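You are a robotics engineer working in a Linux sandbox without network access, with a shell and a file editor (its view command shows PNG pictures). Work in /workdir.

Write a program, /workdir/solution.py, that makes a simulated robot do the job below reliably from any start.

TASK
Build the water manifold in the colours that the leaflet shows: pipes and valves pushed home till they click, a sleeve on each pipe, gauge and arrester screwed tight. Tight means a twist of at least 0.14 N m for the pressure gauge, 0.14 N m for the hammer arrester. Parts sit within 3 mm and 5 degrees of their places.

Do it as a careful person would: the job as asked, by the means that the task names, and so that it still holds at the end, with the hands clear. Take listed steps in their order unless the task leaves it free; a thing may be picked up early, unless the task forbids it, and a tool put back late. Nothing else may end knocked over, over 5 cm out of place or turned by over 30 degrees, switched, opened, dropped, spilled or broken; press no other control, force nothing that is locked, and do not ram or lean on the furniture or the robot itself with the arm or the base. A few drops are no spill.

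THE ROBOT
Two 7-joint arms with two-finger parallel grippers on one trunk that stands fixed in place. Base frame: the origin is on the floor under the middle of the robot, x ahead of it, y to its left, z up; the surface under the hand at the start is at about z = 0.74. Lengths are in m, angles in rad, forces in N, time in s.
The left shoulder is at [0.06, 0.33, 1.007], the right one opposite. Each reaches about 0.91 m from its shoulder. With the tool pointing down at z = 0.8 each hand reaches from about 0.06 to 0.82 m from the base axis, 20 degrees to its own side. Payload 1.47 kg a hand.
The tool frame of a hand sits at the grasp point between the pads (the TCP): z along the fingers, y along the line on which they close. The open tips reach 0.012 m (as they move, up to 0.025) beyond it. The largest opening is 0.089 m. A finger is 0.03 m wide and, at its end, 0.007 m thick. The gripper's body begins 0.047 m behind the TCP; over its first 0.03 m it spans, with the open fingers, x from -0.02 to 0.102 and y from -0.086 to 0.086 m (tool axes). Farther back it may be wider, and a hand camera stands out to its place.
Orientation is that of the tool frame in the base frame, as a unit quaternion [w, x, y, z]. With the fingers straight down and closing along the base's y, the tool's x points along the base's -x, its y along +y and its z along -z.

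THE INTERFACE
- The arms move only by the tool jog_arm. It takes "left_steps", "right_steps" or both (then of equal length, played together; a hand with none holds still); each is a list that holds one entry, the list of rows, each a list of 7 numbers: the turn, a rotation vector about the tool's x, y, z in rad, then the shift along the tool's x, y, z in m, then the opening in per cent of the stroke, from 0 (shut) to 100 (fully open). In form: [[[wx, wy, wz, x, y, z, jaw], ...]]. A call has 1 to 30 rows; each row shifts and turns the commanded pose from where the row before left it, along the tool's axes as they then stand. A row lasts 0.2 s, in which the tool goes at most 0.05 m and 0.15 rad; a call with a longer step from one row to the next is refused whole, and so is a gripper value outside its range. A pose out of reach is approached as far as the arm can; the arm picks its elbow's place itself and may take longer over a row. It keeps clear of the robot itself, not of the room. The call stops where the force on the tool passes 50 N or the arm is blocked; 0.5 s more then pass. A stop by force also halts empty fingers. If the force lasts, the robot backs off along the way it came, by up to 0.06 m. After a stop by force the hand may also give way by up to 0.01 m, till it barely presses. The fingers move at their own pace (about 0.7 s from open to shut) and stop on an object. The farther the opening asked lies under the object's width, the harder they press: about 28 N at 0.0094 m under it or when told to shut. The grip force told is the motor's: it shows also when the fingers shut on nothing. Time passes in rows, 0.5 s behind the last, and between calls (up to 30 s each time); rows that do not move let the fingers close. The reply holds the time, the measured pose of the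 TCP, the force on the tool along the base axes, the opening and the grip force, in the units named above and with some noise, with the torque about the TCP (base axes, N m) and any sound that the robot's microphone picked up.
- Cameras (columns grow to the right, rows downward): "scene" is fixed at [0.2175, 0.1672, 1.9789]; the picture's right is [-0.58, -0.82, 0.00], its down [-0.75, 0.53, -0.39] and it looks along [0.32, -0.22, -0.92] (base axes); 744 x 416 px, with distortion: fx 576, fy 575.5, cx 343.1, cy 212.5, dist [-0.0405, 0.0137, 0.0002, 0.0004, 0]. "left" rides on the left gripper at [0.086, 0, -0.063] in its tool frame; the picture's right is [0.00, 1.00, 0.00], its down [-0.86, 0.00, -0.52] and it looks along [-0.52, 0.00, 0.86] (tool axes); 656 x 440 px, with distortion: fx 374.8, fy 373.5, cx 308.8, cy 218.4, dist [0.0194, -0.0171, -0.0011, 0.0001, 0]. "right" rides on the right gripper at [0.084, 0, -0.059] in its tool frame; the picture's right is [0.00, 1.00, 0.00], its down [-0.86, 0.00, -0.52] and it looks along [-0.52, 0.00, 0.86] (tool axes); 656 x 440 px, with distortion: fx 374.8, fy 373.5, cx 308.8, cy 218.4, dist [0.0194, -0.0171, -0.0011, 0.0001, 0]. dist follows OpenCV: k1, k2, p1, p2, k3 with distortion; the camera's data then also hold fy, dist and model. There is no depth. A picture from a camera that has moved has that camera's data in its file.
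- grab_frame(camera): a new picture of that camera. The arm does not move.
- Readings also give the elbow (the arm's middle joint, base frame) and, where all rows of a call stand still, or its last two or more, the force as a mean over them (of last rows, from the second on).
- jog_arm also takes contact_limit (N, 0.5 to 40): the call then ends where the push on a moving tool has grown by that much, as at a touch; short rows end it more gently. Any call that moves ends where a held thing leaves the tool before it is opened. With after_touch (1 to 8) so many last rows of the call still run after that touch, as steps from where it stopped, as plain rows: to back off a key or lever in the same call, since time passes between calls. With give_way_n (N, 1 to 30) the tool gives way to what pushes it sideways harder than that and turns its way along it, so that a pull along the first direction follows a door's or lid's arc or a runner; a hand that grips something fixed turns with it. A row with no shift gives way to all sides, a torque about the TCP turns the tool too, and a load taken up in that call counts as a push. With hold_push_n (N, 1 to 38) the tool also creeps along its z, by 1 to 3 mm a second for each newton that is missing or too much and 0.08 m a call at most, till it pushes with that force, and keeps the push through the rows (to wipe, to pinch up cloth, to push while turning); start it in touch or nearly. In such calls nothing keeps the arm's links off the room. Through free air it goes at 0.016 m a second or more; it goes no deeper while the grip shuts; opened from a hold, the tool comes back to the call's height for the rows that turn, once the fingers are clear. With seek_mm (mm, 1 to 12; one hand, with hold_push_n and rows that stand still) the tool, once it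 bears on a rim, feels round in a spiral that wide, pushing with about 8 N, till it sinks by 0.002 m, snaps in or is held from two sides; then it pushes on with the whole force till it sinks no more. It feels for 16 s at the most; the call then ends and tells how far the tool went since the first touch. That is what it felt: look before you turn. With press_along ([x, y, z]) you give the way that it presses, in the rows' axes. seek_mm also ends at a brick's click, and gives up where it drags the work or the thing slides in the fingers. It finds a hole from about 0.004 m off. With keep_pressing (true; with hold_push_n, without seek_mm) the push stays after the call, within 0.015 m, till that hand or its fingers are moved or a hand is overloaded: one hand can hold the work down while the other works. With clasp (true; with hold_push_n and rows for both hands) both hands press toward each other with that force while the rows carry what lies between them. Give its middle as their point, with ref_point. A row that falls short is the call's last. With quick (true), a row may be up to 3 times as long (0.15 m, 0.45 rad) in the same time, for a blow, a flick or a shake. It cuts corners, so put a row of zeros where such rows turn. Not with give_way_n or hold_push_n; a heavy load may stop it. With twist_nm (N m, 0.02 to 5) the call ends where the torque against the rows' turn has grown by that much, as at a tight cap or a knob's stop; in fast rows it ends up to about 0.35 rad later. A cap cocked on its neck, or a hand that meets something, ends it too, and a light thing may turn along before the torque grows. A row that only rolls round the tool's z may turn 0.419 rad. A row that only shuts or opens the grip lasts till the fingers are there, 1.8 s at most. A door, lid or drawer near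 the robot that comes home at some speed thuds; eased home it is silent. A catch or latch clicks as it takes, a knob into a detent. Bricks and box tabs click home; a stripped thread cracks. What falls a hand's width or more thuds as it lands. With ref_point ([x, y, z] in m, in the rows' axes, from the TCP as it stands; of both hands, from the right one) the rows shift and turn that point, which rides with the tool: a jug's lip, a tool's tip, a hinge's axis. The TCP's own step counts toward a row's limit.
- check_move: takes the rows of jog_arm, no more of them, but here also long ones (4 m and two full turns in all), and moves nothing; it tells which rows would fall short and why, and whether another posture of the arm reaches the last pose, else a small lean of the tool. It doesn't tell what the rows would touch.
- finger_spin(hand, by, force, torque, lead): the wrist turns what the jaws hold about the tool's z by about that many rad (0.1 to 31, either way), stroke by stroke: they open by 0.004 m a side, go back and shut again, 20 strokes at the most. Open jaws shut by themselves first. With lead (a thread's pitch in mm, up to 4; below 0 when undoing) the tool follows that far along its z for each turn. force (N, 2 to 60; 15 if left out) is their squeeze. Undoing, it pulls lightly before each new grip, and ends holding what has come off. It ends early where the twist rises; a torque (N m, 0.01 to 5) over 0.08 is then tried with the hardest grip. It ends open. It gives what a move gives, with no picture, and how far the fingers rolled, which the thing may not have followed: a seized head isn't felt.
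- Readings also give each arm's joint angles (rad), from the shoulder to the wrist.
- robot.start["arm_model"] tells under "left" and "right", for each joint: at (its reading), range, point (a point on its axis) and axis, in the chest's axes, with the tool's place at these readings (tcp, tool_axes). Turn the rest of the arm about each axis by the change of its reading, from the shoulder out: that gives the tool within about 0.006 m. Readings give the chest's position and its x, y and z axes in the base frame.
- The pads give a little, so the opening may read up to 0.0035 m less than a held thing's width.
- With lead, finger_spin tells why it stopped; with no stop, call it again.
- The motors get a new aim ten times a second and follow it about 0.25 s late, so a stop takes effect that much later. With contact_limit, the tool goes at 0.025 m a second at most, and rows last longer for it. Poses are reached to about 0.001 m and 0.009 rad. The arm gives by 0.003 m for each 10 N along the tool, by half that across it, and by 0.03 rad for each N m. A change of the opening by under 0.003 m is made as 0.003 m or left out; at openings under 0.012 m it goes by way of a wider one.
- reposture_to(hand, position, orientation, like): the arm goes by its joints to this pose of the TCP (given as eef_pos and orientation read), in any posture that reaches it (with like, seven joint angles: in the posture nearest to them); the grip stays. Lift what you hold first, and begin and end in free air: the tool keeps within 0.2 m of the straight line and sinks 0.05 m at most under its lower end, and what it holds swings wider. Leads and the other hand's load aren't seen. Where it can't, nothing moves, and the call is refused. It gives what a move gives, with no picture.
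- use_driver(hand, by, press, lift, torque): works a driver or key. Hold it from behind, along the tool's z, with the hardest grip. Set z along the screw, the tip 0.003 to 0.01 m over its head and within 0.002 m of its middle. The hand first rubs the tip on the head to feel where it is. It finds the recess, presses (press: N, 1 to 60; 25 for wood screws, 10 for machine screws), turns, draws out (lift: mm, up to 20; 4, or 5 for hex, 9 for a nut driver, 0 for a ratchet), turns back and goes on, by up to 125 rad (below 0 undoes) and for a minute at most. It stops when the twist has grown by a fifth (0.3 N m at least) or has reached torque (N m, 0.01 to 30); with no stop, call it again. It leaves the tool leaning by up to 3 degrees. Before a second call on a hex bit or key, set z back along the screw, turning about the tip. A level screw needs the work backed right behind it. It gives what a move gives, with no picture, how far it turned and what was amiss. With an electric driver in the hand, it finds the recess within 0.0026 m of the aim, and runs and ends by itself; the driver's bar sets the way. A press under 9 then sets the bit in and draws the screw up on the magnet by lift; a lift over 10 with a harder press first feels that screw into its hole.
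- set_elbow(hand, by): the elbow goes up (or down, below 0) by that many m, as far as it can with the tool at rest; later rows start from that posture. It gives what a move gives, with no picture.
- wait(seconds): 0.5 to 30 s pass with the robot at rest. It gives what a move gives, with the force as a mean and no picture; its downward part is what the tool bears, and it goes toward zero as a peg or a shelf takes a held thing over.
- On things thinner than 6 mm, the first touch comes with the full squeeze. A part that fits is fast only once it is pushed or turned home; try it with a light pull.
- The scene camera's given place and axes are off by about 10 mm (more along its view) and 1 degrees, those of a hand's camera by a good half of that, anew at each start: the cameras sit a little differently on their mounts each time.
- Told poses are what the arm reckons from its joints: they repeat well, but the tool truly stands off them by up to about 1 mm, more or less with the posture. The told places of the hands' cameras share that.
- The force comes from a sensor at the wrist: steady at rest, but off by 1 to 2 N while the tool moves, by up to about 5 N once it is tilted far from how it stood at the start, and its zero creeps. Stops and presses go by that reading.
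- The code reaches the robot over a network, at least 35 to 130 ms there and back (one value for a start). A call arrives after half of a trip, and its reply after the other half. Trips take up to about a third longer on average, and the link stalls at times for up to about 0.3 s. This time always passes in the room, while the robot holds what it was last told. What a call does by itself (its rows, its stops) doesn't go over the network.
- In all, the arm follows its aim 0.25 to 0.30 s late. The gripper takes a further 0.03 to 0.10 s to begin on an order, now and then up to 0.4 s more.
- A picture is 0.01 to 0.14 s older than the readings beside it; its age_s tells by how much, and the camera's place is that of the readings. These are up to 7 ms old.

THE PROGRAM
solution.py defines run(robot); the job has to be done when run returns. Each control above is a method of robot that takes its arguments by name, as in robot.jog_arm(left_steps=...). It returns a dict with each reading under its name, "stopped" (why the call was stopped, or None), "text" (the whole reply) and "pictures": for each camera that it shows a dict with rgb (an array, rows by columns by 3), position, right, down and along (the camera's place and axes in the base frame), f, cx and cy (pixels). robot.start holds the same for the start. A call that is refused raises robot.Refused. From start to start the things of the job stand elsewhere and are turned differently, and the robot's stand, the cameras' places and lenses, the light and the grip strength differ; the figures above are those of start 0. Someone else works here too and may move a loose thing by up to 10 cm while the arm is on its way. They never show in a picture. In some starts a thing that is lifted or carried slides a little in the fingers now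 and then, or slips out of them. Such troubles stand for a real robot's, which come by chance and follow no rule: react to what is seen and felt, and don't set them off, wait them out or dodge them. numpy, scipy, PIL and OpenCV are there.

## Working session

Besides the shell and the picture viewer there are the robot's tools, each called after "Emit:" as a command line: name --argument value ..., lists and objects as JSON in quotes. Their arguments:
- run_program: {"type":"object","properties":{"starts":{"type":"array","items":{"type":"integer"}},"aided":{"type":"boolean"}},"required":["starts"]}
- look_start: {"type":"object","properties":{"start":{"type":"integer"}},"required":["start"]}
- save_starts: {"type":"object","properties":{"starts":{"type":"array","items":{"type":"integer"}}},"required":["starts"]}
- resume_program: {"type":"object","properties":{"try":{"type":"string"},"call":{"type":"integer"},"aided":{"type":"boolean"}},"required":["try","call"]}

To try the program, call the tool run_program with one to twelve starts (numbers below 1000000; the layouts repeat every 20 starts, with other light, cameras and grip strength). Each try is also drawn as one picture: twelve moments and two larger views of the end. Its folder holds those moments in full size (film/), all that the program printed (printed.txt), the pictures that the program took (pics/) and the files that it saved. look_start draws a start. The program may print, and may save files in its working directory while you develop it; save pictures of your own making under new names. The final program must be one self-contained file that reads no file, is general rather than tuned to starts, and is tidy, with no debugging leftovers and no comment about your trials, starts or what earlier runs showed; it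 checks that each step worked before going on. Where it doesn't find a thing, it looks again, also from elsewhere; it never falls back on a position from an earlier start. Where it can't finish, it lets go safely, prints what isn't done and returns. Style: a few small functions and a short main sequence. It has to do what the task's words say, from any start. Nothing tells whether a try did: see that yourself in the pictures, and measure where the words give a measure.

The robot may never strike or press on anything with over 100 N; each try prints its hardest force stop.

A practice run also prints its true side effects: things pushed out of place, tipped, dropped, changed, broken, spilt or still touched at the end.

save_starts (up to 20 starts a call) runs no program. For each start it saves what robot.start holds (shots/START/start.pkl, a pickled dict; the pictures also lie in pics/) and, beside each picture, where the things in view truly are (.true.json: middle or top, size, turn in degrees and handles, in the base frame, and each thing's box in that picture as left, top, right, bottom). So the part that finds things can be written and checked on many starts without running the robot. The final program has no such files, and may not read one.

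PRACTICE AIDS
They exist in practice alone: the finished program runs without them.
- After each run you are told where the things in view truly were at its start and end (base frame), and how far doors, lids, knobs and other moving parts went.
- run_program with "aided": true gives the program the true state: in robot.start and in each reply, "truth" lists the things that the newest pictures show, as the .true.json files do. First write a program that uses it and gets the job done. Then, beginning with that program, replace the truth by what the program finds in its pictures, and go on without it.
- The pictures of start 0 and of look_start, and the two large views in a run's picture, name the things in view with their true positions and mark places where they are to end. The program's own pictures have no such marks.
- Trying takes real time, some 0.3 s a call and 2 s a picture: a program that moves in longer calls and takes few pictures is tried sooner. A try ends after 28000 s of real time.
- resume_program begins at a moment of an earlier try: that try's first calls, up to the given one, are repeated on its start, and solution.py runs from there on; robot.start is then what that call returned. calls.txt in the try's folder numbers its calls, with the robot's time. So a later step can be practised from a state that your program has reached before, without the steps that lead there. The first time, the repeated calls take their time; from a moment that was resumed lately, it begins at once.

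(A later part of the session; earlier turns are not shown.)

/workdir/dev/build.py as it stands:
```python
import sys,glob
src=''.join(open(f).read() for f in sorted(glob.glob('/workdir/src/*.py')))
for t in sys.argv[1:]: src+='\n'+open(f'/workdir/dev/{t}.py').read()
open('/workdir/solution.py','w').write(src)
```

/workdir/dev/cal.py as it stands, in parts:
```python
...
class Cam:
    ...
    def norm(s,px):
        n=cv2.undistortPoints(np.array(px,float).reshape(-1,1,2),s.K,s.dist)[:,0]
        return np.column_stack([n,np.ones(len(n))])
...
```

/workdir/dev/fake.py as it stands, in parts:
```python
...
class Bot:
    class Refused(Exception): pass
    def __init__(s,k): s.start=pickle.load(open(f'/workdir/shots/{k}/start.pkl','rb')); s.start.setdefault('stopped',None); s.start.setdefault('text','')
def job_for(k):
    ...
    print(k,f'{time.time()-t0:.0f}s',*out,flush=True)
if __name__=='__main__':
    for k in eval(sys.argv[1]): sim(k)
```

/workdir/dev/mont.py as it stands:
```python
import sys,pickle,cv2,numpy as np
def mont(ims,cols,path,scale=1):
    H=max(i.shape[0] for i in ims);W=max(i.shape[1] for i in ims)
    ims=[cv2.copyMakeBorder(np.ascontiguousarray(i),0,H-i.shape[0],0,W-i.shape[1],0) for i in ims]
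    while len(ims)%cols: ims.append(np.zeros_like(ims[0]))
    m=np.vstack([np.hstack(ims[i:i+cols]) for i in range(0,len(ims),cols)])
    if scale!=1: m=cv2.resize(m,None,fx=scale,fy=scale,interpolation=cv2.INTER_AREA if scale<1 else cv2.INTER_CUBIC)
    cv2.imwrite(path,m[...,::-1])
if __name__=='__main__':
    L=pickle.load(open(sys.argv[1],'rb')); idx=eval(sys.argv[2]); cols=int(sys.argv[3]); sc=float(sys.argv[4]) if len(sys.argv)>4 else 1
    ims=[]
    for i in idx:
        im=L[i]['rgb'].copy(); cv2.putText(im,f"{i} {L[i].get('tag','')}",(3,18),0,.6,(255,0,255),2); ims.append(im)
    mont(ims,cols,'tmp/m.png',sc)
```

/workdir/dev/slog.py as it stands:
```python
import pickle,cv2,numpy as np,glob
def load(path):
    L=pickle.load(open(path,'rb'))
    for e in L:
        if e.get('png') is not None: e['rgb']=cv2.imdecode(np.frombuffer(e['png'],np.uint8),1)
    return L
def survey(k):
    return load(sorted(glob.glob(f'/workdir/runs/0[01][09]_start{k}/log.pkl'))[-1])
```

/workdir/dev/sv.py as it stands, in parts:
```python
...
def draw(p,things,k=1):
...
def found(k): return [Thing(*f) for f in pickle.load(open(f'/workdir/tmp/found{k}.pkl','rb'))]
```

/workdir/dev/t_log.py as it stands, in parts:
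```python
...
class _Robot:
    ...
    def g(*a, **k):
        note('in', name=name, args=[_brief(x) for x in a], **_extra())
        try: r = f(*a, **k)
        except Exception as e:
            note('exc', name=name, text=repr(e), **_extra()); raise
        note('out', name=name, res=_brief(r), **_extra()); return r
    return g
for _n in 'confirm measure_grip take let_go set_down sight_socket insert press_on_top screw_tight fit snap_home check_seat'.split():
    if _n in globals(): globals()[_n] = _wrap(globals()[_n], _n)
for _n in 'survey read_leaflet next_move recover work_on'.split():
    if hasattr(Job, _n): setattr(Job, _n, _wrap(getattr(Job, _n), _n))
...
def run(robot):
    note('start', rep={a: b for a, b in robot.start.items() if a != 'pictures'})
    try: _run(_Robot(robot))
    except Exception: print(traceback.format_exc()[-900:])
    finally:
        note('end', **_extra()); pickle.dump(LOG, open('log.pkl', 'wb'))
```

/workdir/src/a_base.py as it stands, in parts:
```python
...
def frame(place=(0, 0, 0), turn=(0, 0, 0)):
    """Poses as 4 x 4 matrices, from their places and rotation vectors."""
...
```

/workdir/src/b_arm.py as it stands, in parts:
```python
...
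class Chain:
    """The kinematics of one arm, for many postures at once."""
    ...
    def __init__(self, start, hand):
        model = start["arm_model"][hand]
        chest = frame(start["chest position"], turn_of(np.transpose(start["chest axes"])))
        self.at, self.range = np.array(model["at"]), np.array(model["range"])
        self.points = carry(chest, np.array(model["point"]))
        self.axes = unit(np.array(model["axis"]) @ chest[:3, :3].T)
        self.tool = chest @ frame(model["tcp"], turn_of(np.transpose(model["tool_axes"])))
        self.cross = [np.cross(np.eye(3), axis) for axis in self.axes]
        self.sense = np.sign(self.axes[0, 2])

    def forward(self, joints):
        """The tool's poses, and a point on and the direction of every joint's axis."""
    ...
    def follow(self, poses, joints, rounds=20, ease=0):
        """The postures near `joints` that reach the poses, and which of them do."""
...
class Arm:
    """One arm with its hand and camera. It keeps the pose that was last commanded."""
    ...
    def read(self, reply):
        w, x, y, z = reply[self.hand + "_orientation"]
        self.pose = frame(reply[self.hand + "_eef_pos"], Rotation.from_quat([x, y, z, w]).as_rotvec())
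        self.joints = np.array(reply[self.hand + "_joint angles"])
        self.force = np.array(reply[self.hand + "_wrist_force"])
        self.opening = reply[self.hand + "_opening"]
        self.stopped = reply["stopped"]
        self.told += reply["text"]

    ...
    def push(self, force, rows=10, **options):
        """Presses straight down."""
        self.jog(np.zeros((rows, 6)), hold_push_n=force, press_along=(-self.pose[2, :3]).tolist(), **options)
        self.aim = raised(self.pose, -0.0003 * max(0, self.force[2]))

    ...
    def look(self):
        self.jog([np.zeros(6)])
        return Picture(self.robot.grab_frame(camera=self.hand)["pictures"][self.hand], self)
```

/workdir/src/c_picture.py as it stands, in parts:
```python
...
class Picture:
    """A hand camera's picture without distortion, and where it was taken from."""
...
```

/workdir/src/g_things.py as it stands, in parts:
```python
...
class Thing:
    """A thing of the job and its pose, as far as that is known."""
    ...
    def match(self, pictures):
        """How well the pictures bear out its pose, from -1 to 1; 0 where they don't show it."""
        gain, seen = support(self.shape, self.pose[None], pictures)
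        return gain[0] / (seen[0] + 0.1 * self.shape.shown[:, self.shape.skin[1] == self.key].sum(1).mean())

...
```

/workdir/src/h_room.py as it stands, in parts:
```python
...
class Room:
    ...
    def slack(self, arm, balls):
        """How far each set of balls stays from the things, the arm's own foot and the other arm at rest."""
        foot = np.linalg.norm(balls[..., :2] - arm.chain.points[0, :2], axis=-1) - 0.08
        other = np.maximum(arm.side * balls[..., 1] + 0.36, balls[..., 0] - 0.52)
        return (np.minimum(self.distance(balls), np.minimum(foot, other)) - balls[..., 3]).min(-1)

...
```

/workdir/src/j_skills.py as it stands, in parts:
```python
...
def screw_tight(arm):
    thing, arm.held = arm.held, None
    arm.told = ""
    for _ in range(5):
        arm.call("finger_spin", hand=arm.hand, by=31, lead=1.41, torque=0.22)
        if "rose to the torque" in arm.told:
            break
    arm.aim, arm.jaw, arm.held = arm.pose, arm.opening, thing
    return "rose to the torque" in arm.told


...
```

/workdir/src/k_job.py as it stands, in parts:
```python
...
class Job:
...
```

```bash
cd /workdir; python3 - <<'EOF'
import re
p='src/h_room.py'; s=open(p).read()
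s=s.replace("""        foot = np.linalg.norm(balls[..., :2] - arm.chain.points[0, :2], axis=-1) - 0.08
""","""        away = balls[..., :3] - arm.chain.points[1]
        foot = np.linalg.norm(np.maximum(away, (-9, -9, 0)), axis=-1) - 0.08
""")
open(p,'w').write(s)
EOF
cat > dev/kinsim.py <<'EOF'
"""whole flow on a kinematic fake robot (no pictures)"""
from sv import *
import sys
G=globals()
class Bot:
    class Refused(Exception): pass
    def __init__(s,k):
        s.start=pickle.load(open(f'/workdir/shots/{k}/start.pkl','rb')); s.start.setdefault('stopped',None); s.start.setdefault('text','')
        s.ch={h:Chain(s.start,h) for h in('left','right')}; s.q={h:np.array(s.start[h+'_joint angles']) for h in s.ch}; s.op={h:.089 for h in s.ch}; s.width=0; s.n=0; s.short=[]
    def rep(s,text=''):
        s.n+=1; r=dict(stopped=None,text=text)
        for h in s.ch:
            T=s.ch[h].forward(s.q[h][None])[0][0]; x,y,z,w=Rotation.from_matrix(T[:3,:3]).as_quat()
            r.update({h+'_orientation':[w,x,y,z],h+'_eef_pos':T[:3,3],h+'_joint angles':s.q[h],h+'_wrist_force':[0,0,0],h+'_opening':s.op[h]})
        return r
    def jog_arm(s,left_steps=None,right_steps=None,**o):
        h='left' if left_steps else 'right'; T=s.ch[h].forward(s.q[h][None])[0][0]
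        rows=(left_steps or right_steps)[0]; assert len(rows)<=30
        for r in rows:
            assert np.linalg.norm(r[:3])<=.15 and np.linalg.norm(r[3:6])<=.05
            T=T@frame(r[3:6],r[:3])
        if np.any(np.array(rows)[:,:6]):
            q,ok=s.ch[h].follow(T[None],s.q[h][None],30); s.q[h]=q[0]
            if not ok[0]: s.short.append(T[:3,3])
        s.op[h]=max(rows[-1][6]*.00089,s.width)
        return s.rep('snap')
    def reposture_to(s,hand,like,**k): s.q[hand]=np.array(like); return s.rep()
    def finger_spin(s,**k): return s.rep('rose to the torque')
def lean_of(T): return np.degrees(np.arctan2(T[2,0],-T[2,2]))
def say(t,m):
    a,b=t.pose@m.grip,m.place@m.grip
    return f"{t.kind[0]}{m.arm.hand[0].upper()}{'F' if m.final else 'S' if abs(m.place[2,2])>.9 else 'L'}({lean_of(a):.0f},{lean_of(b):.0f}){m.cost:.1f}"
def sim(k):
    bot=Bot(k); F=found(k); out=[]; t0=time.time()
    def locate_(thing,*a,**kw):
        f=next((f for f in F if (f.kind,f.colour)==(thing.kind,thing.colour)),None)
        if f is None: return -1
        F.remove(f); thing.pose=f.pose; return 1
    def co(s,t,m): out.append(say(t,m)); bot.width=m.width-.001; CO(s,t,m)
    G.update(locate=locate_,calibrate=lambda *a:0,confirm=lambda *a,**k:0,measure_grip=lambda *a,**k:None,polish=lambda sh,p,*a,**k:p,
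             sleeve_votes=lambda *a:100*np.eye(6)[[[0,1,2],[0,2,3]]],print=lambda *a:out.append('**'+' '.join(a)+'**'))
    Arm.look=lambda s:None; Thing.match=lambda *a:1; Job.carry_out=co
    try: run(bot)
    finally: sys.stdout.write(f"{k} {time.time()-t0:.0f}s calls {bot.n} short {np.round(bot.short,2).tolist()} "+' '.join(out)+'\n'); sys.stdout.flush()
CO=Job.carry_out
if __name__=='__main__':
    for k in eval(sys.argv[1]): sim(k)
EOF
cd dev; (OMP_NUM_THREADS=1 python3 kinsim.py "[0,5]" & OMP_NUM_THREADS=1 python3 kinsim.py "[1,9]"; wait) 2>&1 | tail -40
```

```text
1 1s calls 13 short [] 
Traceback (most recent call last):
  File "/workdir/dev/kinsim.py", line 47, in <module>
    for k in eval(sys.argv[1]): sim(k)
                                ~~~^^^
  File "/workdir/dev/kinsim.py", line 43, in sim
    try: run(bot)
         ~~~^^^^^
  File "<string>", line 1313, in run
  File "<string>", line 1179, in photograph
  File "<string>", line 324, in calibrate
  File "<string>", line 309, in matched_rays
AttributeError: 'NoneType' object has no attribute 'rgb'
0 1s calls 15 short [] 
Traceback (most recent call last):
  File "/workdir/dev/kinsim.py", line 47, in <module>
    for k in eval(sys.argv[1]): sim(k)
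                                ~~~^^^
  File "/workdir/dev/kinsim.py", line 43, in sim
    try: run(bot)
         ~~~^^^^^
  File "<string>", line 1313, in run
  File "<string>", line 1179, in photograph
  File "<string>", line 324, in calibrate
  File "<string>", line 309, in matched_rays
AttributeError: 'NoneType' object has no attribute 'rgb'
```

```bash
cd /workdir/dev; sed -i 's/^G=globals()/import sv; G=vars(sv)/' kinsim.py; (OMP_NUM_THREADS=1 python3 kinsim.py "[0,5]" & OMP_NUM_THREADS=1 python3 kinsim.py "[1,9]"; wait) 2>&1 | tail -40
```

```text
1 62s calls 589 short [] gRF(0,0)0.1 aLS(30,-60)2.2 aRF(-0,-0)0.0 pLF(10,10)0.4 pLF(10,10)0.7 pRF(20,20)0.6 pLF(0,0)0.1 pLF(0,0)0.1 pLF(10,10)0.1 sLF(10,10)0.9 sRF(0,0)0.6 sLF(20,20)1.2 sLF(0,0)0.6 sLF(20,20)1.3 sRF(0,0)0.6 vLS(45,-45)2.6 vRF(10,10)0.4 vRL(0,-0)3.7 vRS(-30,60)2.5 vRF(-0,-0)0.6 vRS(-30,60)2.5 vRF(0,0)0.6 vRL(-30,-30)7.2 vLS(-30,60)2.1 vRF(0,0)0.3 vLS(-30,60)2.5 vRF(0,0)0.6 vRF(-10,-10)0.8 **The manifold is built.**
0 88s calls 529 short [[0.59, -0.13, 0.93]] gLS(10,10)1.3 gRF(-0,-0)0.0 aLS(-30,60)3.9 aRF(0,-0)0.0 pLF(10,10)0.5 pRF(10,10)0.4 pRF(0,0)0.1 pLF(0,0)0.1 pRF(0,0)0.1 pRF(0,0)0.1 sRF(0,0)0.7 sRF(10,10)1.4 sRF(0,0)0.6 sLF(10,10)0.9 sLF(0,0)0.8 sLF(20,20)1.4 vRL(10,10)4.5 vLS(45,-45)2.5 vRF(0,-0)0.4 vRS(-30,60)2.8 vRF(-0,0)0.6 vRS(45,-45)2.6 vRF(-0,0)0.5 vLS(60,-30)2.3 **blue valve: there is no free way** **blue valve: there is no free way** **blue valve: there is no free way** **blue valve: there is no free way** **blue valve: there is no free way** **blue valve: there is no free way** **blue valve: there is no free way** **blue valve: there is no free way** **blue valve: there is no free way** **blue valve: there is no free way** **blue valve: there is no free way** **blue valve: there is no free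 way** **blue valve: there is no free way** **blue valve: there is no free way** **blue valve: there is no free way** **blue valve: there is no free way** **blue valve: there is no free way** **blue valve: there is no free way** **blue valve: there is no free way** **blue valve: there is no free way** **blue valve: there is no free way** **blue valve: there is no free way** **blue valve: there is no free way** **blue valve: there is no free way** **blue valve: there is no free way** **blue valve: there is no free way** **blue valve: there is no free way** **blue valve: there is no free way** **blue valve: there is no free way** **blue valve: there is no free way** **blue valve: there is no free way** **blue valve: there is no free way** **blue valve: there is no free way** **blue valve: there is no free way** **blue valve: there is no free way** **blue valve: there is no free way**
Traceback (most recent call last):
  File "/workdir/dev/kinsim.py", line 47, in <module>
    for k in eval(sys.argv[1]): sim(k)
                                ~~~^^^
  File "/workdir/dev/kinsim.py", line 43, in sim
    try: run(bot)
         ~~~^^^^^
  File "<string>", line 1324, in run
  File "<string>", line 1163, in park
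  File "<string>", line 845, in travel
sv.Setback: there is no free way
9 54s calls 610 short [] vRL(30,30)4.3 gLF(0,0)0.3 aLS(-30,60)4.1 aRF(0,0)0.0 pLF(0,0)0.2 pLF(0,0)0.3 pLF(10,10)0.2 pLF(0,0)0.1 pLF(0,0)0.1 pLF(0,0)0.0 sLF(0,0)0.6 sLF(0,0)0.7 sLF(0,0)0.7 sLS(45,45)3.3 sRF(0,0)0.7 sLF(0,0)0.6 sRF(0,0)1.0 vRS(-30,60)2.1 vLF(0,-0)0.3 vLS(45,-45)2.3 vLF(-0,0)0.5 vRS(45,-45)2.5 vLF(-10,-10)0.7 vRS(45,-45)2.4 vLF(0,-0)0.4 vRS(-30,60)2.3 vLF(0,0)0.5 vRS(-30,60)2.3 vLF(0,-0)0.5 **The manifold is built.**
```

```bash
cd /workdir; python3 dev/build.py t_log
```

```text
(no output)
```

Emit:
run_program --starts '[0,1,9]' --aided true

```text
start 0: the program ran to its end; ended at 3895 s after 2834 calls; force stops 4, the hardest at 77 N; side effects: pex arrester on the floor; pex sleeve blue is still touched; picture: runs/012_start0/film.png
truly, at the start (base frame, m): marker sleeve middle [0.749, 0.05, 0.75], turned 14.0 degrees; marker sleeve middle [0.396, -0.01, 0.75], turned -22.0 degrees; marker sleeve middle [0.823, 0.088, 0.75], turned -155.0 degrees; marker sleeve middle [0.478, 0.125, 0.75], turned 135.0 degrees; marker sleeve middle [0.773, -0.068, 0.75], turned 179.0 degrees; marker sleeve middle [0.677, 0.144, 0.75], turned -56.0 degrees; pipe stub middle [0.557, 0.179, 0.793], turned -90.0 degrees; pipe stub middle [0.557, 0.131, 0.793], turned -90.0 degrees; pipe stub middle [0.557, 0.083, 0.793], turned -90.0 degrees; pipe stub middle [0.613, 0.179, 0.793], turned -90.0 degrees; pipe stub middle [0.613, 0.131, 0.793], turned -90.0 degrees; pipe stub middle [0.613, 0.083, 0.793], turned -90.0 degrees; shut-off valve middle [0.441, -0.405, 0.751], turned 2.0 degrees; shut-off valve middle [0.609, -0.52, 0.751], turned -158.0 degrees; shut-off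 valve middle [0.454, -0.313, 0.751], turned -167.0 degrees; shut-off valve middle [0.768, -0.196, 0.751], turned -58.0 degrees
truly, at the end (base frame, m): marker sleeve middle [0.655, -0.067, 0.915], turned -115.0 degrees; marker sleeve middle [0.396, -0.01, 0.75], turned -22.0 degrees; marker sleeve middle [0.823, 0.088, 0.75], turned -155.0 degrees; marker sleeve middle [0.478, 0.125, 0.75], turned 135.0 degrees; marker sleeve middle [0.677, 0.144, 0.75], turned -56.0 degrees; pipe stub middle [0.595, -0.07, 0.847], turned -39.0 degrees; pipe stub middle [0.61, -0.154, 0.76], turned 3.0 degrees; pipe stub middle [0.661, -0.234, 0.773], turned 2.0 degrees; pipe stub middle [0.685, -0.07, 0.846], turned -5.0 degrees; pipe stub middle [0.754, -0.058, 0.748], turned -16.0 degrees; pipe stub middle [0.685, -0.19, 0.846], turned 77.0 degrees; shut-off valve middle [0.609, -0.52, 0.751], turned -158.0 degrees; shut-off valve middle [0.454, -0.313, 0.751], turned -167.0 degrees; shut-off valve middle [0.768, -0.196, 0.751], turned -58.0 degrees; shut-off valve middle [0.617, -0.41, 0.751], turned 120.0 degrees; shut-off valve middle [0.73, -0.551, 0.751], turned 154.0 degrees
gauge: the arm was stopped on its way
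gauge: the arm was stopped on its way
gauge: it slipped out of the fingers
arrester: it is not where it was
arrester: it is not where it was
arrester: it is not where it was
arrester: the fingers did not close on it
arrester: it has been moved
arrester: the fingers did not close on it
red pipe: it is not where it was
red pipe: it is not where it was
red pipe: no hand can take it
red pipe: no hand can take it
red pipe: no hand can take it
red pipe: no hand can take it
red pipe: no hand can take it
red pipe: it is not where it was
blue pipe: it is not where it was
blue pipe: no hand can take it
blue pipe: no hand can take it
blue pipe: it is not where it was
blue pipe: it is not where it was
blue pipe: it is not where it was
white sleeve: the arm was stopped on its way
white sleeve: the arm was stopped on its way
white sleeve: it slipped out of the fingers
white sleeve: it sits badly in the fingers
white sleeve: it is not where it was
white sleeve: it sits badly in the fingers
white sleeve: it sits badly in the fingers
white sleeve: it sits badly in the fingers
lution.py", line 1323, in run
    job.work_on(part)
    ~~~~~~~~~~~^^^^^^
  File "solution.py", line 1366, in g
    try: r = f(*a, **k)
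             ~^^^^^^^^^
  File "solution.py", line 1287, in work_on
    self.recover()
    ~~~~~~~~~~~~^^
  File "solution.py", line 1366, in g
    try: r = f(*a, **k)
             ~^^^^^^^^^
  File "solution.py", line 1280, in recover
    set_down(arm, move.place, move.put, self.others(thing))
    ~~~~~~~~^^^^^^^^^^^^^^^^^^^^^^^^^^^^^^^^^^^^^^^^^^^^^^^
  File "solution.py", line 1366, in g
    try: r = f(*a, **k)
             ~^^^^^^^^^
  File "solution.py", line 1051, in set_down
    travel(arm, room, overhead(arm, room, place @ arm.grip, posture, 0.015)[1])
                                          ~~~~~~^~~~~~~~~~
ValueError: matmul: Input operand 0 does not have enough dimensions (has 0, gufunc core with signature (n?,k),(k,m?)->(n?,m?) requires 1)

start 1: the program ran to its end; ended at 285 s after 193 calls; force stops 32, the hardest at 82 N; side effects: pex valve blue is still touched; picture: runs/012_start1/film.png
truly, at the start (base frame, m): marker sleeve middle [0.487, 0.298, 0.75], turned 141.0 degrees; marker sleeve middle [0.829, 0.162, 0.75], turned 85.0 degrees; marker sleeve middle [0.498, -0.025, 0.75], turned 87.0 degrees; marker sleeve middle [0.702, 0.222, 0.75], turned -90.0 degrees; marker sleeve middle [0.428, 0.121, 0.75], turned -99.0 degrees; marker sleeve middle [0.787, 0.058, 0.75], turned -169.0 degrees; pipe stub middle [0.581, 0.271, 0.793], turned -94.0 degrees; pipe stub middle [0.577, 0.223, 0.793], turned -94.0 degrees; pipe stub middle [0.574, 0.175, 0.793], turned -94.0 degrees; pipe stub middle [0.637, 0.267, 0.793], turned -94.0 degrees; pipe stub middle [0.633, 0.219, 0.793], turned -94.0 degrees; pipe stub middle [0.63, 0.171, 0.793], turned -94.0 degrees; shut-off valve middle [0.767, -0.138, 0.751], turned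 -178.0 degrees; shut-off valve middle [0.432, -0.147, 0.751], turned -70.0 degrees; shut-off valve middle [0.625, -0.291, 0.775], turned -109.0 degrees; shut-off valve middle [0.614, -0.382, 0.751], turned -19.0 degrees
truly, at the end (base frame, m): marker sleeve middle [0.487, 0.298, 0.75], turned 141.0 degrees; marker sleeve middle [0.829, 0.162, 0.75], turned 85.0 degrees; marker sleeve middle [0.498, -0.025, 0.75], turned 87.0 degrees; marker sleeve middle [0.702, 0.222, 0.75], turned -90.0 degrees; marker sleeve middle [0.428, 0.121, 0.75], turned -99.0 degrees; marker sleeve middle [0.787, 0.058, 0.75], turned -169.0 degrees; pipe stub middle [0.581, 0.271, 0.793], turned -94.0 degrees; pipe stub middle [0.577, 0.223, 0.793], turned -94.0 degrees; pipe stub middle [0.574, 0.175, 0.793], turned -94.0 degrees; pipe stub middle [0.637, 0.267, 0.793], turned -94.0 degrees; pipe stub middle [0.633, 0.219, 0.793], turned -94.0 degrees; pipe stub middle [0.63, 0.171, 0.793], turned -94.0 degrees; shut-off valve middle [0.682, -0.042, 0.829], turned -86.0 degrees; shut-off valve middle [0.625, -0.291, 0.775], turned -109.0 degrees; shut-off valve middle [0.614, -0.382, 0.751], turned -19.0 degrees; shut-off valve middle [0.766, -0.348, 0.751], turned 71.0 degrees
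blue valve: the arm was stopped on its way
blue valve: the arm was stopped on its way
blue valve: the arm was stopped on its way
blue valve: the arm was stopped on its way
blue valve: the arm was stopped on its way
blue valve: the arm was stopped on its way
blue valve: the arm was stopped on its way
blue valve: the arm was stopped on its way
blue valve: the arm was stopped on its way
blue valve: the arm was stopped on its way
blue valve: the arm was stopped on its way
blue valve: the arm was stopped on its way
gauge: the arm was stopped on its way
gauge: the arm was stopped on its way
gauge: the arm was stopped on its way
gauge: the arm was stopped on its way
gauge: the arm was stopped on its way
gauge: the arm was stopped on its way
gauge: the arm was stopped on its way
gauge: the arm was stopped on its way
gauge: the arm was stopped on its way
gauge: the arm was stopped on its way
gauge: the arm was stopped on its way
gauge: the arm was stopped on its way
red pipe: the arm was stopped on its way
red pipe: the arm was stopped on its way
red pipe: the arm was stopped on its way
red pipe: the arm was stopped on its way
red pipe: the arm was stopped on its way
red pipe: the arm was stopped on its way
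red pipe: the arm was stopped on its way
red pipe: the arm was stopped on its way
lution.py", line 1323, in run
    job.work_on(part)
    ~~~~~~~~~~~^^^^^^
  File "solution.py", line 1366, in g
    try: r = f(*a, **k)
             ~^^^^^^^^^
  File "solution.py", line 1287, in work_on
    self.recover()
    ~~~~~~~~~~~~^^
  File "solution.py", line 1366, in g
    try: r = f(*a, **k)
             ~^^^^^^^^^
  File "solution.py", line 1280, in recover
    set_down(arm, move.place, move.put, self.others(thing))
    ~~~~~~~~^^^^^^^^^^^^^^^^^^^^^^^^^^^^^^^^^^^^^^^^^^^^^^^
  File "solution.py", line 1366, in g
    try: r = f(*a, **k)
             ~^^^^^^^^^
  File "solution.py", line 1051, in set_down
    travel(arm, room, overhead(arm, room, place @ arm.grip, posture, 0.015)[1])
                                          ~~~~~~^~~~~~~~~~
ValueError: matmul: Input operand 0 does not have enough dimensions (has 0, gufunc core with signature (n?,k),(k,m?)->(n?,m?) requires 1)

start 9: the program ran to its end; ended at 4025 s after 3157 calls; force stops 6, the hardest at 318 N; side effects: none; picture: runs/012_start9/film.png
truly, at the start (base frame, m): marker sleeve middle [0.903, 0.284, 0.75], turned 81.0 degrees; marker sleeve middle [0.667, 0.52, 0.75], turned -2.0 degrees; marker sleeve middle [0.518, 0.069, 0.75], turned -173.0 degrees; marker sleeve middle [0.578, 0.56, 0.75], turned -176.0 degrees; marker sleeve middle [0.451, 0.123, 0.75], turned 43.0 degrees; marker sleeve middle [0.517, 0.247, 0.75], turned 25.0 degrees; pipe stub middle [0.612, 0.364, 0.793], turned -83.0 degrees; pipe stub middle [0.618, 0.316, 0.793], turned -83.0 degrees; pipe stub middle [0.623, 0.268, 0.793], turned -83.0 degrees; pipe stub middle [0.668, 0.37, 0.793], turned -83.0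 degrees; pipe stub middle [0.673, 0.322, 0.793], turned -83.0 degrees; pipe stub middle [0.679, 0.275, 0.793], turned -83.0 degrees; shut-off valve middle [0.604, -0.303, 0.751], turned 96.0 degrees; shut-off valve middle [0.518, -0.094, 0.751], turned -63.0 degrees; shut-off valve middle [0.59, -0.391, 0.751], turned 115.0 degrees; shut-off valve middle [0.416, -0.151, 0.751], turned -150.0 degrees
truly, at the end (base frame, m): marker sleeve middle [0.685, 0.129, 0.835], turned 83.0 degrees; marker sleeve middle [0.595, 0.07, 0.835], turned -42.0 degrees; marker sleeve middle [0.421, 0.002, 0.75], turned 108.0 degrees; marker sleeve middle [0.578, 0.56, 0.75], turned -176.0 degrees; marker sleeve middle [0.425, -0.302, 0.75], turned 4.0 degrees; marker sleeve middle [0.685, 0.01, 0.835], turned -2.0 degrees; pipe stub middle [0.541, 0.074, 0.748], turned -3.0 degrees; pipe stub middle [0.595, 0.07, 0.846], turned -44.0 degrees; pipe stub middle [0.651, -0.042, 0.779], turned 121.0 degrees; pipe stub middle [0.685, 0.13, 0.846], turned -50.0 degrees; pipe stub middle [0.685, 0.07, 0.846], turned -67.0 degrees; pipe stub middle [0.685, 0.01, 0.846], turned -107.0 degrees; shut-off valve middle [0.604, -0.303, 0.751], turned 96.0 degrees; shut-off valve middle [0.518, -0.094, 0.751], turned -63.0 degrees; shut-off valve middle [0.59, -0.391, 0.751], turned 115.0 degrees; shut-off valve middle [0.416, -0.151, 0.751], turned -151.0 degrees
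red valve: the fingers met something
red valve: the fingers met something
red valve: it has been moved
red valve: the arm was stopped on its way
gauge: it slipped out of the fingers
gauge: the fingers did not close on it
gauge: the arm was stopped on its way
gauge: it is not where it was
gauge: the arm was stopped on its way
gauge: the arm was stopped on its way
gauge: it is not where it was
gauge: the arm was stopped on its way
gauge: the arm was stopped on its way
red pipe: it is not where it was
red pipe: it is not where it was
red pipe: it is not where it was
red pipe: it sits badly in the fingers
blue pipe: it is not where it was
blue pipe: it is not where it was
blue pipe: no hand can take it
blue pipe: it is not where it was
blue pipe: no hand can take it
blue pipe: it is not where it was
blue pipe: no hand can take it
blue pipe: it is not where it was
blue pipe: no hand can take it
blue pipe: no hand can take it
blue pipe: no hand can take it
blue pipe: no hand can take it
blue pipe: no hand can take it
white sleeve: it is not where it was
white sleeve: no hand can take it
white sleeve: it is not where it was
white sleeve: no hand can take it
white sleeve: it is not where it was
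white sleeve: it is not where it was
yellow sleeve: it is not where it was
yellow sleeve: it is not where it was
yellow sleeve: it is not where it was
yellow sleeve: it is not where it was
yellow sleeve: it sits badly in the fingers
yellow sleeve: it sits badly in the fingers
yellow sleeve: it is not where it was
green sleeve: it is not where it was
green sleeve: it is not where it was
Not fitted: gauge, arrester, blue pipe, blue pipe, white sleeve, yellow sleeve, green sleeve, white sleeve, green sleeve, orange sleeve, red valve, red valve, red valve, blue valve, blue valve, blue valve
```

```bash
cd /workdir/dev; cat > lv.py <<'EOF'
"""log viewer: python3 lv.py RUN START [from to] """
from sv import *
import sys,re
np.set_printoptions(precision=3,suppress=True,linewidth=220)
class Log:
    def __init__(s,run,k):
        s.L=pickle.load(open(glob.glob(f'/workdir/runs/{int(run):03d}_start{k}/log.pkl')[0],'rb')); s.k=k
    def ctx(s,i): return next(e for e in s.L[i:] if 'arms' in e and e['arms'][s.L[i].get('hand','left')]['bench'] is not None)
    def pic(s,i):
        e=s.L[i]; a=s.ctx(i)['arms'][e['hand']]
        arm=types.SimpleNamespace(hand=e['hand'],mount_error=a['mount'],bench_colour=a['bench'],held=None,pose=e['pose'],opening=e['opening'])
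        return Picture(dict(e['shot'],rgb=cv2.imdecode(np.frombuffer(e['png'],np.uint8),1)),arm)
    def things(s,i):
        e=next(e for e in s.L[i:] if 'state' in e); T=[]
        for k,c,p,f in e['state']: T.append(Thing(k,c,p)); T[-1].fitted=f
        return T
    def pics(s,a=0,b=None): return [i for i,e in enumerate(s.L) if e['what']=='pic' and a<=e['n']<=(b or 1e9)]
    def truth(s,i):
        for e in s.L[i::-1]:
            if e['what']=='call' and e['name']=='grab_frame': return e['rep'].get('truth')
    def show(s,a=0,b=1e9,calls=True):
        for i,e in enumerate(s.L):
            if not a<=e['n']<=b: continue
            w=e['what']
            if w=='call' and calls and e['name']!='grab_frame':
                A,r=e['args'],e['rep']; h=A.get('hand') or ('left' if 'left_steps' in A else 'right')
                o={k:v for k,v in A.items() if k not in('hand','left_steps','right_steps','position','orientation','like','press_along')}
                x=''
                if e['name']=='jog_arm':
                    R=np.array(A[h+'_steps'][0]); x=f"{len(R)}r {np.round(R[:,3:6].sum(0)*1000,1)}"
                    if not R[:,:6].any() and not o and r['stopped'] is None and s.L[i+1].get('name')=='grab_frame': continue
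                q=r[h+'_orientation']; M=Rotation.from_quat([*q[1:],q[0]]).as_matrix()
                t=' | '.join(l for l in r['text'].split('\n') if not re.match(r'(time|left_|right_|chest|picture|stopped: None)',l))[:160]
                print(e['n'],f"{e['t']:.0f}s",h[0],e['name'][:3],x,o or '',np.round(np.array(r[h+'_eef_pos'])*1000,1),f"y{np.degrees(np.arctan2(-M[0,1],M[1,1])):.0f} l{np.degrees(np.arctan2(M[2,0],-M[2,2])):.0f}",'F',np.round(r[h+'_wrist_force'],0),f"o{r[h+'_opening']*1000:.1f}",t)
            elif w=='pic' and calls: print(e['n'],'  PIC',i)
            elif w=='refused': print(e['n'],'REFUSED',e['text'][:200])
            elif w=='exc' and e['name'] not in('fit','insert','sight_socket'): print(e['n'],'  EXC',e['name'],e['text'])
            elif w=='in' and e['name']=='work_on': print(e['n'],'=====',e['args'][1:])
            elif w=='out' and e['name']=='next_move':
                t,m=e['res']; print(e['n'],'--',t,m['arm'],'final' if m['final'] else f"stop {m['place'][:3,3]} z{m['place'][2,2]:.1f}",f"cost {m['cost']:.1f} w {m['width']*1000:.1f} op {m['opening']*1000:.1f} grip",np.round(m['grip'][:3,3]*1000),np.round(m['grip'][:3,2],2))
            elif w=='out' and e['name'] in('confirm','read_leaflet','screw_tight'): print(e['n'],'  ',e['name'],e['res'])
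    def view(s,idx,cols=2,scale=1,over=True,path='/workdir/tmp/m.png'):
        ims=[]
        for i in idx:
            p=s.pic(i); im=draw(p,s.things(i) if over else []); cv2.putText(im,f"{i} n{s.L[i]['n']}",(3,18),0,.6,(255,0,255),2); ims.append(im)
        mont(ims,cols,path,scale)
if __name__=='__main__':
    a=sys.argv; g=Log(a[1],a[2])
    g.show(int(a[3]),int(a[4])) if len(a)>3 else g.show(calls=False)
EOF
python3 lv.py 12 1 20 90 | cut -c1-260
```

```text
21   PIC 26
22 26s l rep   [ 514.   261.8 1029.5] y-137 l37 F [ 0. -0. -0.] o88.8 
23 28s l rep   [432.7 197.5 969.1] y-160 l60 F [0. 0. 0.] o88.8 
25   PIC 31
26 32s l rep   [ 435.9  363.9 1013.8] y-147 l43 F [ 0. -0.  0.] o88.8 
27 33s l rep   [ 375.5  457.2 1043.4] y-159 l17 F [0. 0. 0.] o88.8 
28 35s l rep   [ 329.8  480.3 1100.7] y-180 l17 F [0. 0. 0.] o88.8 
29 36s r jog 1r [0. 0. 0.]  [ 330.4 -480.1 1100.1] y180 l17 F [-0. -1. -1.] o88.8 right joints allow a turn about the tool's z of: [4.887, -4.014]
30 37s r rep   [ 383.6 -379.3 1066.7] y180 l25 F [-0. -2. -0.] o88.8 
32   PIC 39
33 40s r rep   [ 622.2 -379.9 1043.4] y180 l38 F [-0. -2. -1.] o88.8 
35   PIC 43
36 43s r rep   [ 582.7 -173.3 1024.1] y-155 l45 F [-0. -2. -1.] o88.8 
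38   PIC 47
39 46s r rep   [ 445.2 -174.  1057.5] y-110 l31 F [-0.  1. -0.] o88.8 
41   PIC 51
42 49s r rep   [ 505.8 -208.  1066.2] y-162 l10 F [-0.  0. -0.] o88.8 
43 50s r rep   [ 566.7 -259.5 1067.4] y140 l3 F [-0. -0. -0.] o88.8 
45   PIC 56
46 53s r rep   [ 513.5 -261.3 1028.5] y137 l37 F [ 1. -3. -1.] o88.8 
47 55s r rep   [ 432.8 -197.   969. ] y160 l60 F [ 0. -3. -1.] o88.8 
49   PIC 61
50 77s r rep   [548.  -53.9 909.5] y-174 l33 F [-0. -2. -1.] o88.8 
51 79s r rep   [ 768.5 -114.2  865.8] y-165 l55 F [-0. -2. -1.] o88.8 
53   PIC 69
54 83s r rep   [ 643.5 -406.  1045.3] y-176 l34 F [-0. -2. -1.] o88.8 
55 85s r rep   [ 330.2 -479.3 1100. ] y180 l17 F [-0. -1. -1.] o88.8 
56 87s l rep   [ 679.1  359.5 1066.9] y168 l33 F [-0.  0.  0.] o88.8 
57 88s l rep   [779.4 -28.6 865.7] y150 l55 F [-0.  0.  0.] o88.8 
59   PIC 76
60 91s l rep   [ 678.9  356.3 1066.7] y167 l34 F [0. 0. 0.] o88.8 
61 94s l rep   [ 330.3  480.3 1100. ] y-180 l17 F [ 0. -0.  0.] o88.8 
62 96s r rep   [ 641.1 -441.2 1025.2] y-168 l26 F [ 0. -2. -0.] o88.8 
63 98s r rep   [ 780.4 -140.6  865.9] y-150 l55 F [-1. -1. -0.] o88.8 
65   PIC 83
66 100s r rep   [ 778.8 -140.8  894.5] y-150 l55 F [-0. -1. -0.] o88.8 
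67 102s r rep   [778.8 -88.6 805.4] y-176 l34 F [-0. -2. -1.] o88.8 
68 104s r rep   [779.4 -28.1 895.1] y150 l55 F [ 0. -3. -1.] o88.8 
69 105s r rep   [779.8 -28.1 865.2] y150 l55 F [ 0. -3. -1.] o88.8 
71   PIC 90
72 109s r rep   [ 628.1 -437.8 1063.9] y150 l23 F [ 0. -2. -0.] o88.8 
73 111s r rep   [ 330.8 -479.1 1100.4] y180 l17 F [-0. -1. -0.] o88.8 
74 114s l rep   [ 666.5  425.7 1071.8] y-159 l30 F [ 0. -0.  0.] o88.8 
75 117s l rep   [764.6 -84.7 866.1] y-180 l55 F [-0. -0.  0.] o88.8 
77   PIC 97
78 121s l rep   [ 668.1  423.  1071.8] y-159 l30 F [-0.  0.  0.] o88.8 
79 124s l rep   [ 329.8  479.9 1099.7] y-180 l17 F [0. 0. 0.] o88.8 
80 126s r rep   [ 647.1 -385.  1008.8] y173 l29 F [-0. -2. -1.] o88.8 
81 128s r rep   [764.6 -83.4 865.6] y-180 l55 F [-0. -3. -1.] o88.8 
83   PIC 104
83    read_leaflet {'red': ['blue', 'blue', 'blue'], 'blue': ['white', 'orange', 'orange']}
83 ===== ['blue valve']
84 160s l jog 1r [-0.3  0.1  0.2]  [ 330.2  480.  1100. ] y-180 l17 F [0. 0. 0.] o88.8 left joints allow a turn about the tool's z of: [4.014, -4.887]
85 161s r jog 1r [ 0.3 -0.7 -0.2]  [764.2 -84.6 865.5] y-180 l55 F [-0. -3. -1.] o88.8 right joints allow a turn about the tool's z of: [3.665, -5.061]
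85 -- blue valve right stop [0.405 0.06  0.754] z0.0 cost 3.7 w 41.0 op 57.0 grip [ -1. -17.  -5.] [-0.32  0.88  0.34]
86 165s r jog 1r [0. 0. 0.]  [764.2 -84.6 865.5] y-180 l55 F [-0. -3. -1.] o88.8 right joints allow a turn about the tool's z of: [3.665, -5.061]
87 166s r rep   [763.7 -85.3 894.7] y-180 l55 F [-0. -3. -1.] o88.8 
88 168s r rep   [787.5 -47.2 816.5] y139 l11 F [-0. -1. -0.] o88.8 
89 170s r rep   [ 767.6 -143.2  879.5] y91 l-20 F [0. 1. 1.] o88.8 
90 171s r rep   [ 767.2 -143.4  819.2] y91 l-20 F [-0.  1. -0.] o88.8 
```

View /workdir/runs/012_start1/film.png

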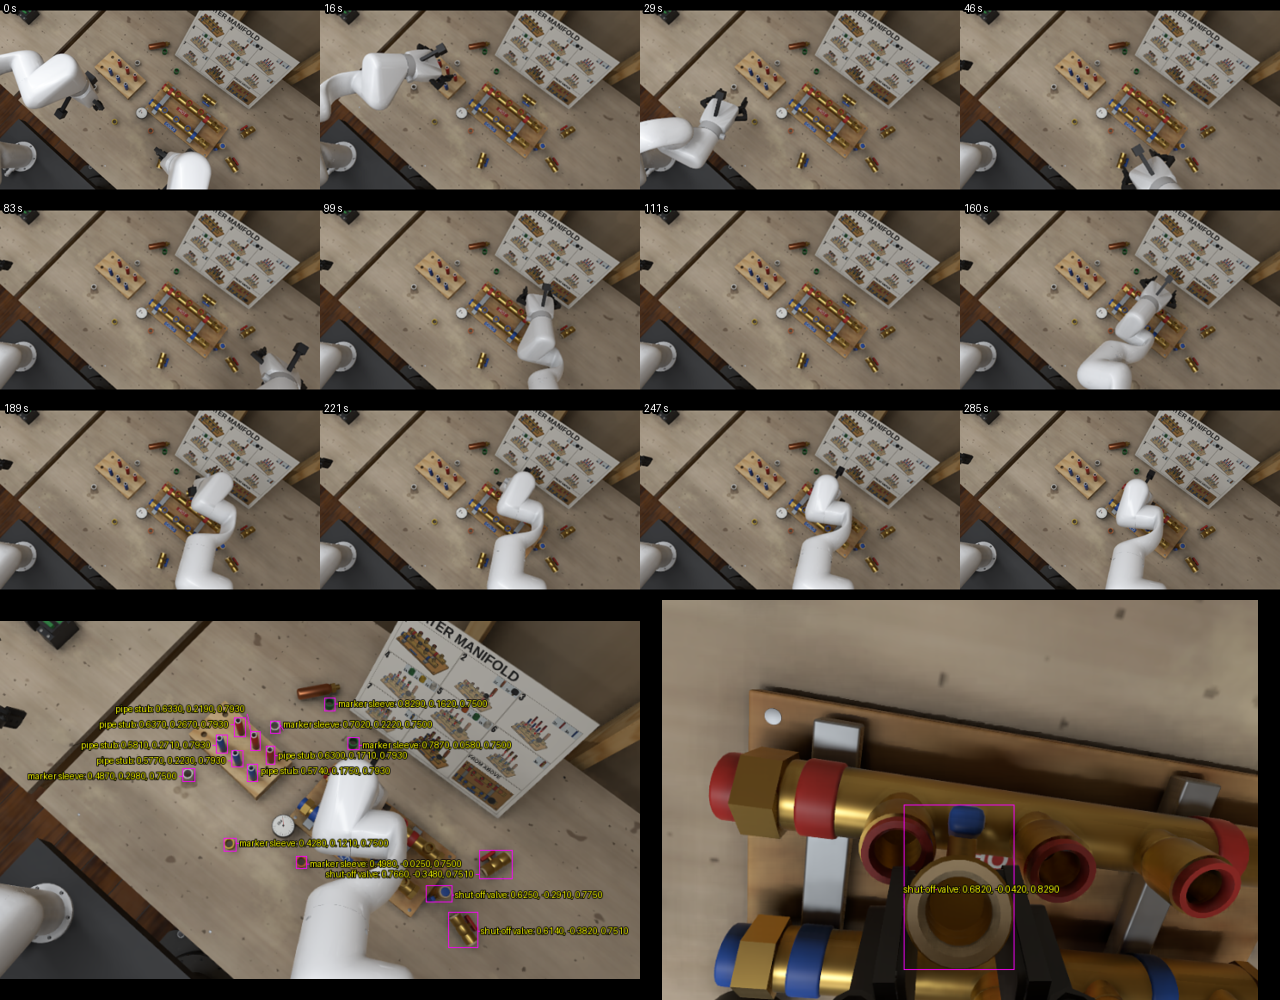

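```bash
cd /workdir/dev; sed -i "s/(time|left_|right_|chest|picture|stopped: None)/(time|left.|right.|chest|picture|stopped: None)/" lv.py; python3 lv.py 12 1 90 112 | cut -c1-260; python3 - <<'EOF'
from lv import *
g=Log(12,1)
for e in g.L:
    if e['what']=='call' and 86<=e['n']<=104 and e['name']=='reposture_to':
        print(e['n'],np.array(e['args']['like']),np.array(e['rep']['right_joint angles']), e['rep']['stopped'])
g.view([69,76,83,104])
EOF
```

```text
90 171s r rep   [ 767.2 -143.4  819.2] y91 l-20 F [-0.  1. -0.] o88.8 
92   PIC 124
92    confirm 0.0007757848705395309
93 173s r jog 4r [-0.2  0.4  0.1]  [ 766.6 -142.7  819. ] y91 l-20 F [0. 1. 0.] o56.8 
94 176s r jog 10r [17.1 -0.  47. ] {'contact_limit': 4} [ 766.2 -142.8  768.1] y91 l-20 F [-0.  1.  0.] o56.8 
95 178s r jog 1r [0. 0. 0.]  [ 766.4 -142.9  768.5] y91 l-20 F [-0.  1.  0.] o42.8 
96 179s r jog 1r [ -6.9   0.1 -18.3]  [ 766.6 -143.1  788.9] y91 l-20 F [-0.  1. -1.] o42.8 
97 180s r rep   [ 766.6 -143.3  819.7] y91 l-20 F [ 0.  1. -1.] o42.8 
98 182s r rep   [730.6 -86.8 825.2] y116 l-13 F [ 7.  1. -4.] o42.8 stops so far: 1, the hardest at 58 N | stopped (right hand): the force on the tool passed its limit at 58 N (the readings are from after the stop); the commande
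98   EXC set_down Setback('the arm was stopped on its way')
99 183s l jog 1r [ 0.5 -0.1 -0.2]  [ 330.8  480.2 1100.9] y-180 l17 F [-0. -0.  0.] o88.8 stops so far: 1, the hardest at 58 N
100 184s r jog 1r [0. 0. 0.]  [730.7 -86.8 825.2] y116 l-13 F [ 7.  2. -3.] o42.8 stops so far: 1, the hardest at 58 N
101 185s r rep   [729.2 -80.4 828.4] y126 l-8 F [ 8.  1. -5.] o42.8 stops so far: 2, the hardest at 71 N | stopped (right hand): the force on the tool passed its limit at 71 N (the readings are from after the stop); the commande
101   EXC set_down Setback('the arm was stopped on its way')
101   EXC recover Setback('the arm was stopped on its way')
102 186s l jog 1r [ 0.8 -0.2 -0.7]  [ 331.1  480.1 1101.6] y-180 l17 F [-0. -0.  0.] o88.8 stops so far: 2, the hardest at 71 N
103 187s r jog 1r [0. 0. 0.]  [729.2 -80.4 828.5] y126 l-8 F [ 8.  1. -5.] o42.8 stops so far: 2, the hardest at 71 N
104 188s r rep   [728.  -76.1 829.8] y135 l-6 F [ 8.  0. -6.] o42.8 stops so far: 3, the hardest at 73 N | stopped (right hand): the force on the tool passed its limit at 73 N (the readings are from after the stop); the commande
104   EXC set_down Setback('the arm was stopped on its way')
104   EXC recover Setback('the arm was stopped on its way')
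105 189s l jog 1r [ 0.5  0.1 -0.6]  [ 331.5  479.9 1102.4] y-180 l17 F [ 0. -0. -0.] o88.8 stops so far: 3, the hardest at 73 N
106 190s r jog 1r [0. 0. 0.]  [728.  -76.2 829.9] y135 l-6 F [ 7.  0. -5.] o42.8 stops so far: 3, the hardest at 73 N
107 191s r rep   [726.7 -72.6 831. ] y142 l-4 F [ 6.  1. -4.] o42.8 stops so far: 4, the hardest at 73 N | stopped (right hand): the force on the tool passed its limit at 62 N (the readings are from after the stop); the commande
107   EXC set_down Setback('the arm was stopped on its way')
107   EXC recover Setback('the arm was stopped on its way')
108 192s l jog 1r [ 0.6  0.2 -0.6]  [ 331.8  479.5 1103.5] y-180 l17 F [-0. -0.  0.] o88.8 stops so far: 4, the hardest at 73 N
109 193s r jog 1r [0. 0. 0.]  [726.7 -72.6 831. ] y142 l-4 F [ 7. -0. -4.] o42.8 stops so far: 4, the hardest at 73 N
110 195s r rep   [724.7 -69.4 831.5] y149 l-3 F [ 6.  0. -4.] o42.8 stops so far: 5, the hardest at 73 N | stopped (right hand): the force on the tool passed its limit at 60 N (the readings are from after the stop); the commande
110   EXC set_down Setback('the arm was stopped on its way')
110   EXC recover Setback('the arm was stopped on its way')
111 196s l jog 1r [ 0.6  0.4 -1. ]  [ 332.3  479.6 1104.2] y-180 l17 F [-0. -0.  0.] o88.8 stops so far: 5, the hardest at 73 N
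112 197s r jog 1r [0. 0. 0.]  [724.7 -69.4 831.5] y149 l-3 F [ 6. -0. -4.] o42.8 stops so far: 5, the hardest at 73 N
87 [ 0.985  0.871 -0.684  1.71   0.529 -0.135  0.167] [ 0.983  0.869 -0.681  1.714  0.525 -0.136  0.168] None
88 [ 0.564  1.041 -0.332  1.078  0.43   0.656  0.914] [ 0.559  1.038 -0.318  1.084  0.41   0.646  0.922] None
89 [0.144 1.211 0.019 0.446 0.331 1.447 1.66 ] [0.147 1.173 0.012 0.515 0.337 1.41  1.653] None
90 [0.15  1.173 0.014 0.682 0.351 1.259 1.596] [0.148 1.175 0.014 0.679 0.353 1.26  1.597] None
97 [0.151 1.156 0.012 0.713 0.355 1.241 1.602] [0.15  1.159 0.012 0.709 0.354 1.244 1.602] None
98 [0.489 0.876 0.006 1.127 0.185 1.297 0.819] [0.267 1.031 0.023 0.902 0.232 1.178 1.293] stopped (right hand): the force on the tool passed its limit at 58 N (the readings are from after the stop); the commanded pose is now the measured one
101 [0.547 0.813 0.012 1.222 0.123 1.267 0.665] [0.297 0.979 0.019 0.988 0.176 1.101 1.164] stopped (right hand): the force on the tool passed its limit at 71 N (the readings are from after the stop); the commanded pose is now the measured one
104 [0.826 0.595 0.    1.542 0.015 1.353 0.036] [0.295 0.963 0.04  1.016 0.15  1.075 1.031] stopped (right hand): the force on the tool passed its limit at 73 N (the readings are from after the stop); the commanded pose is now the measured one
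```

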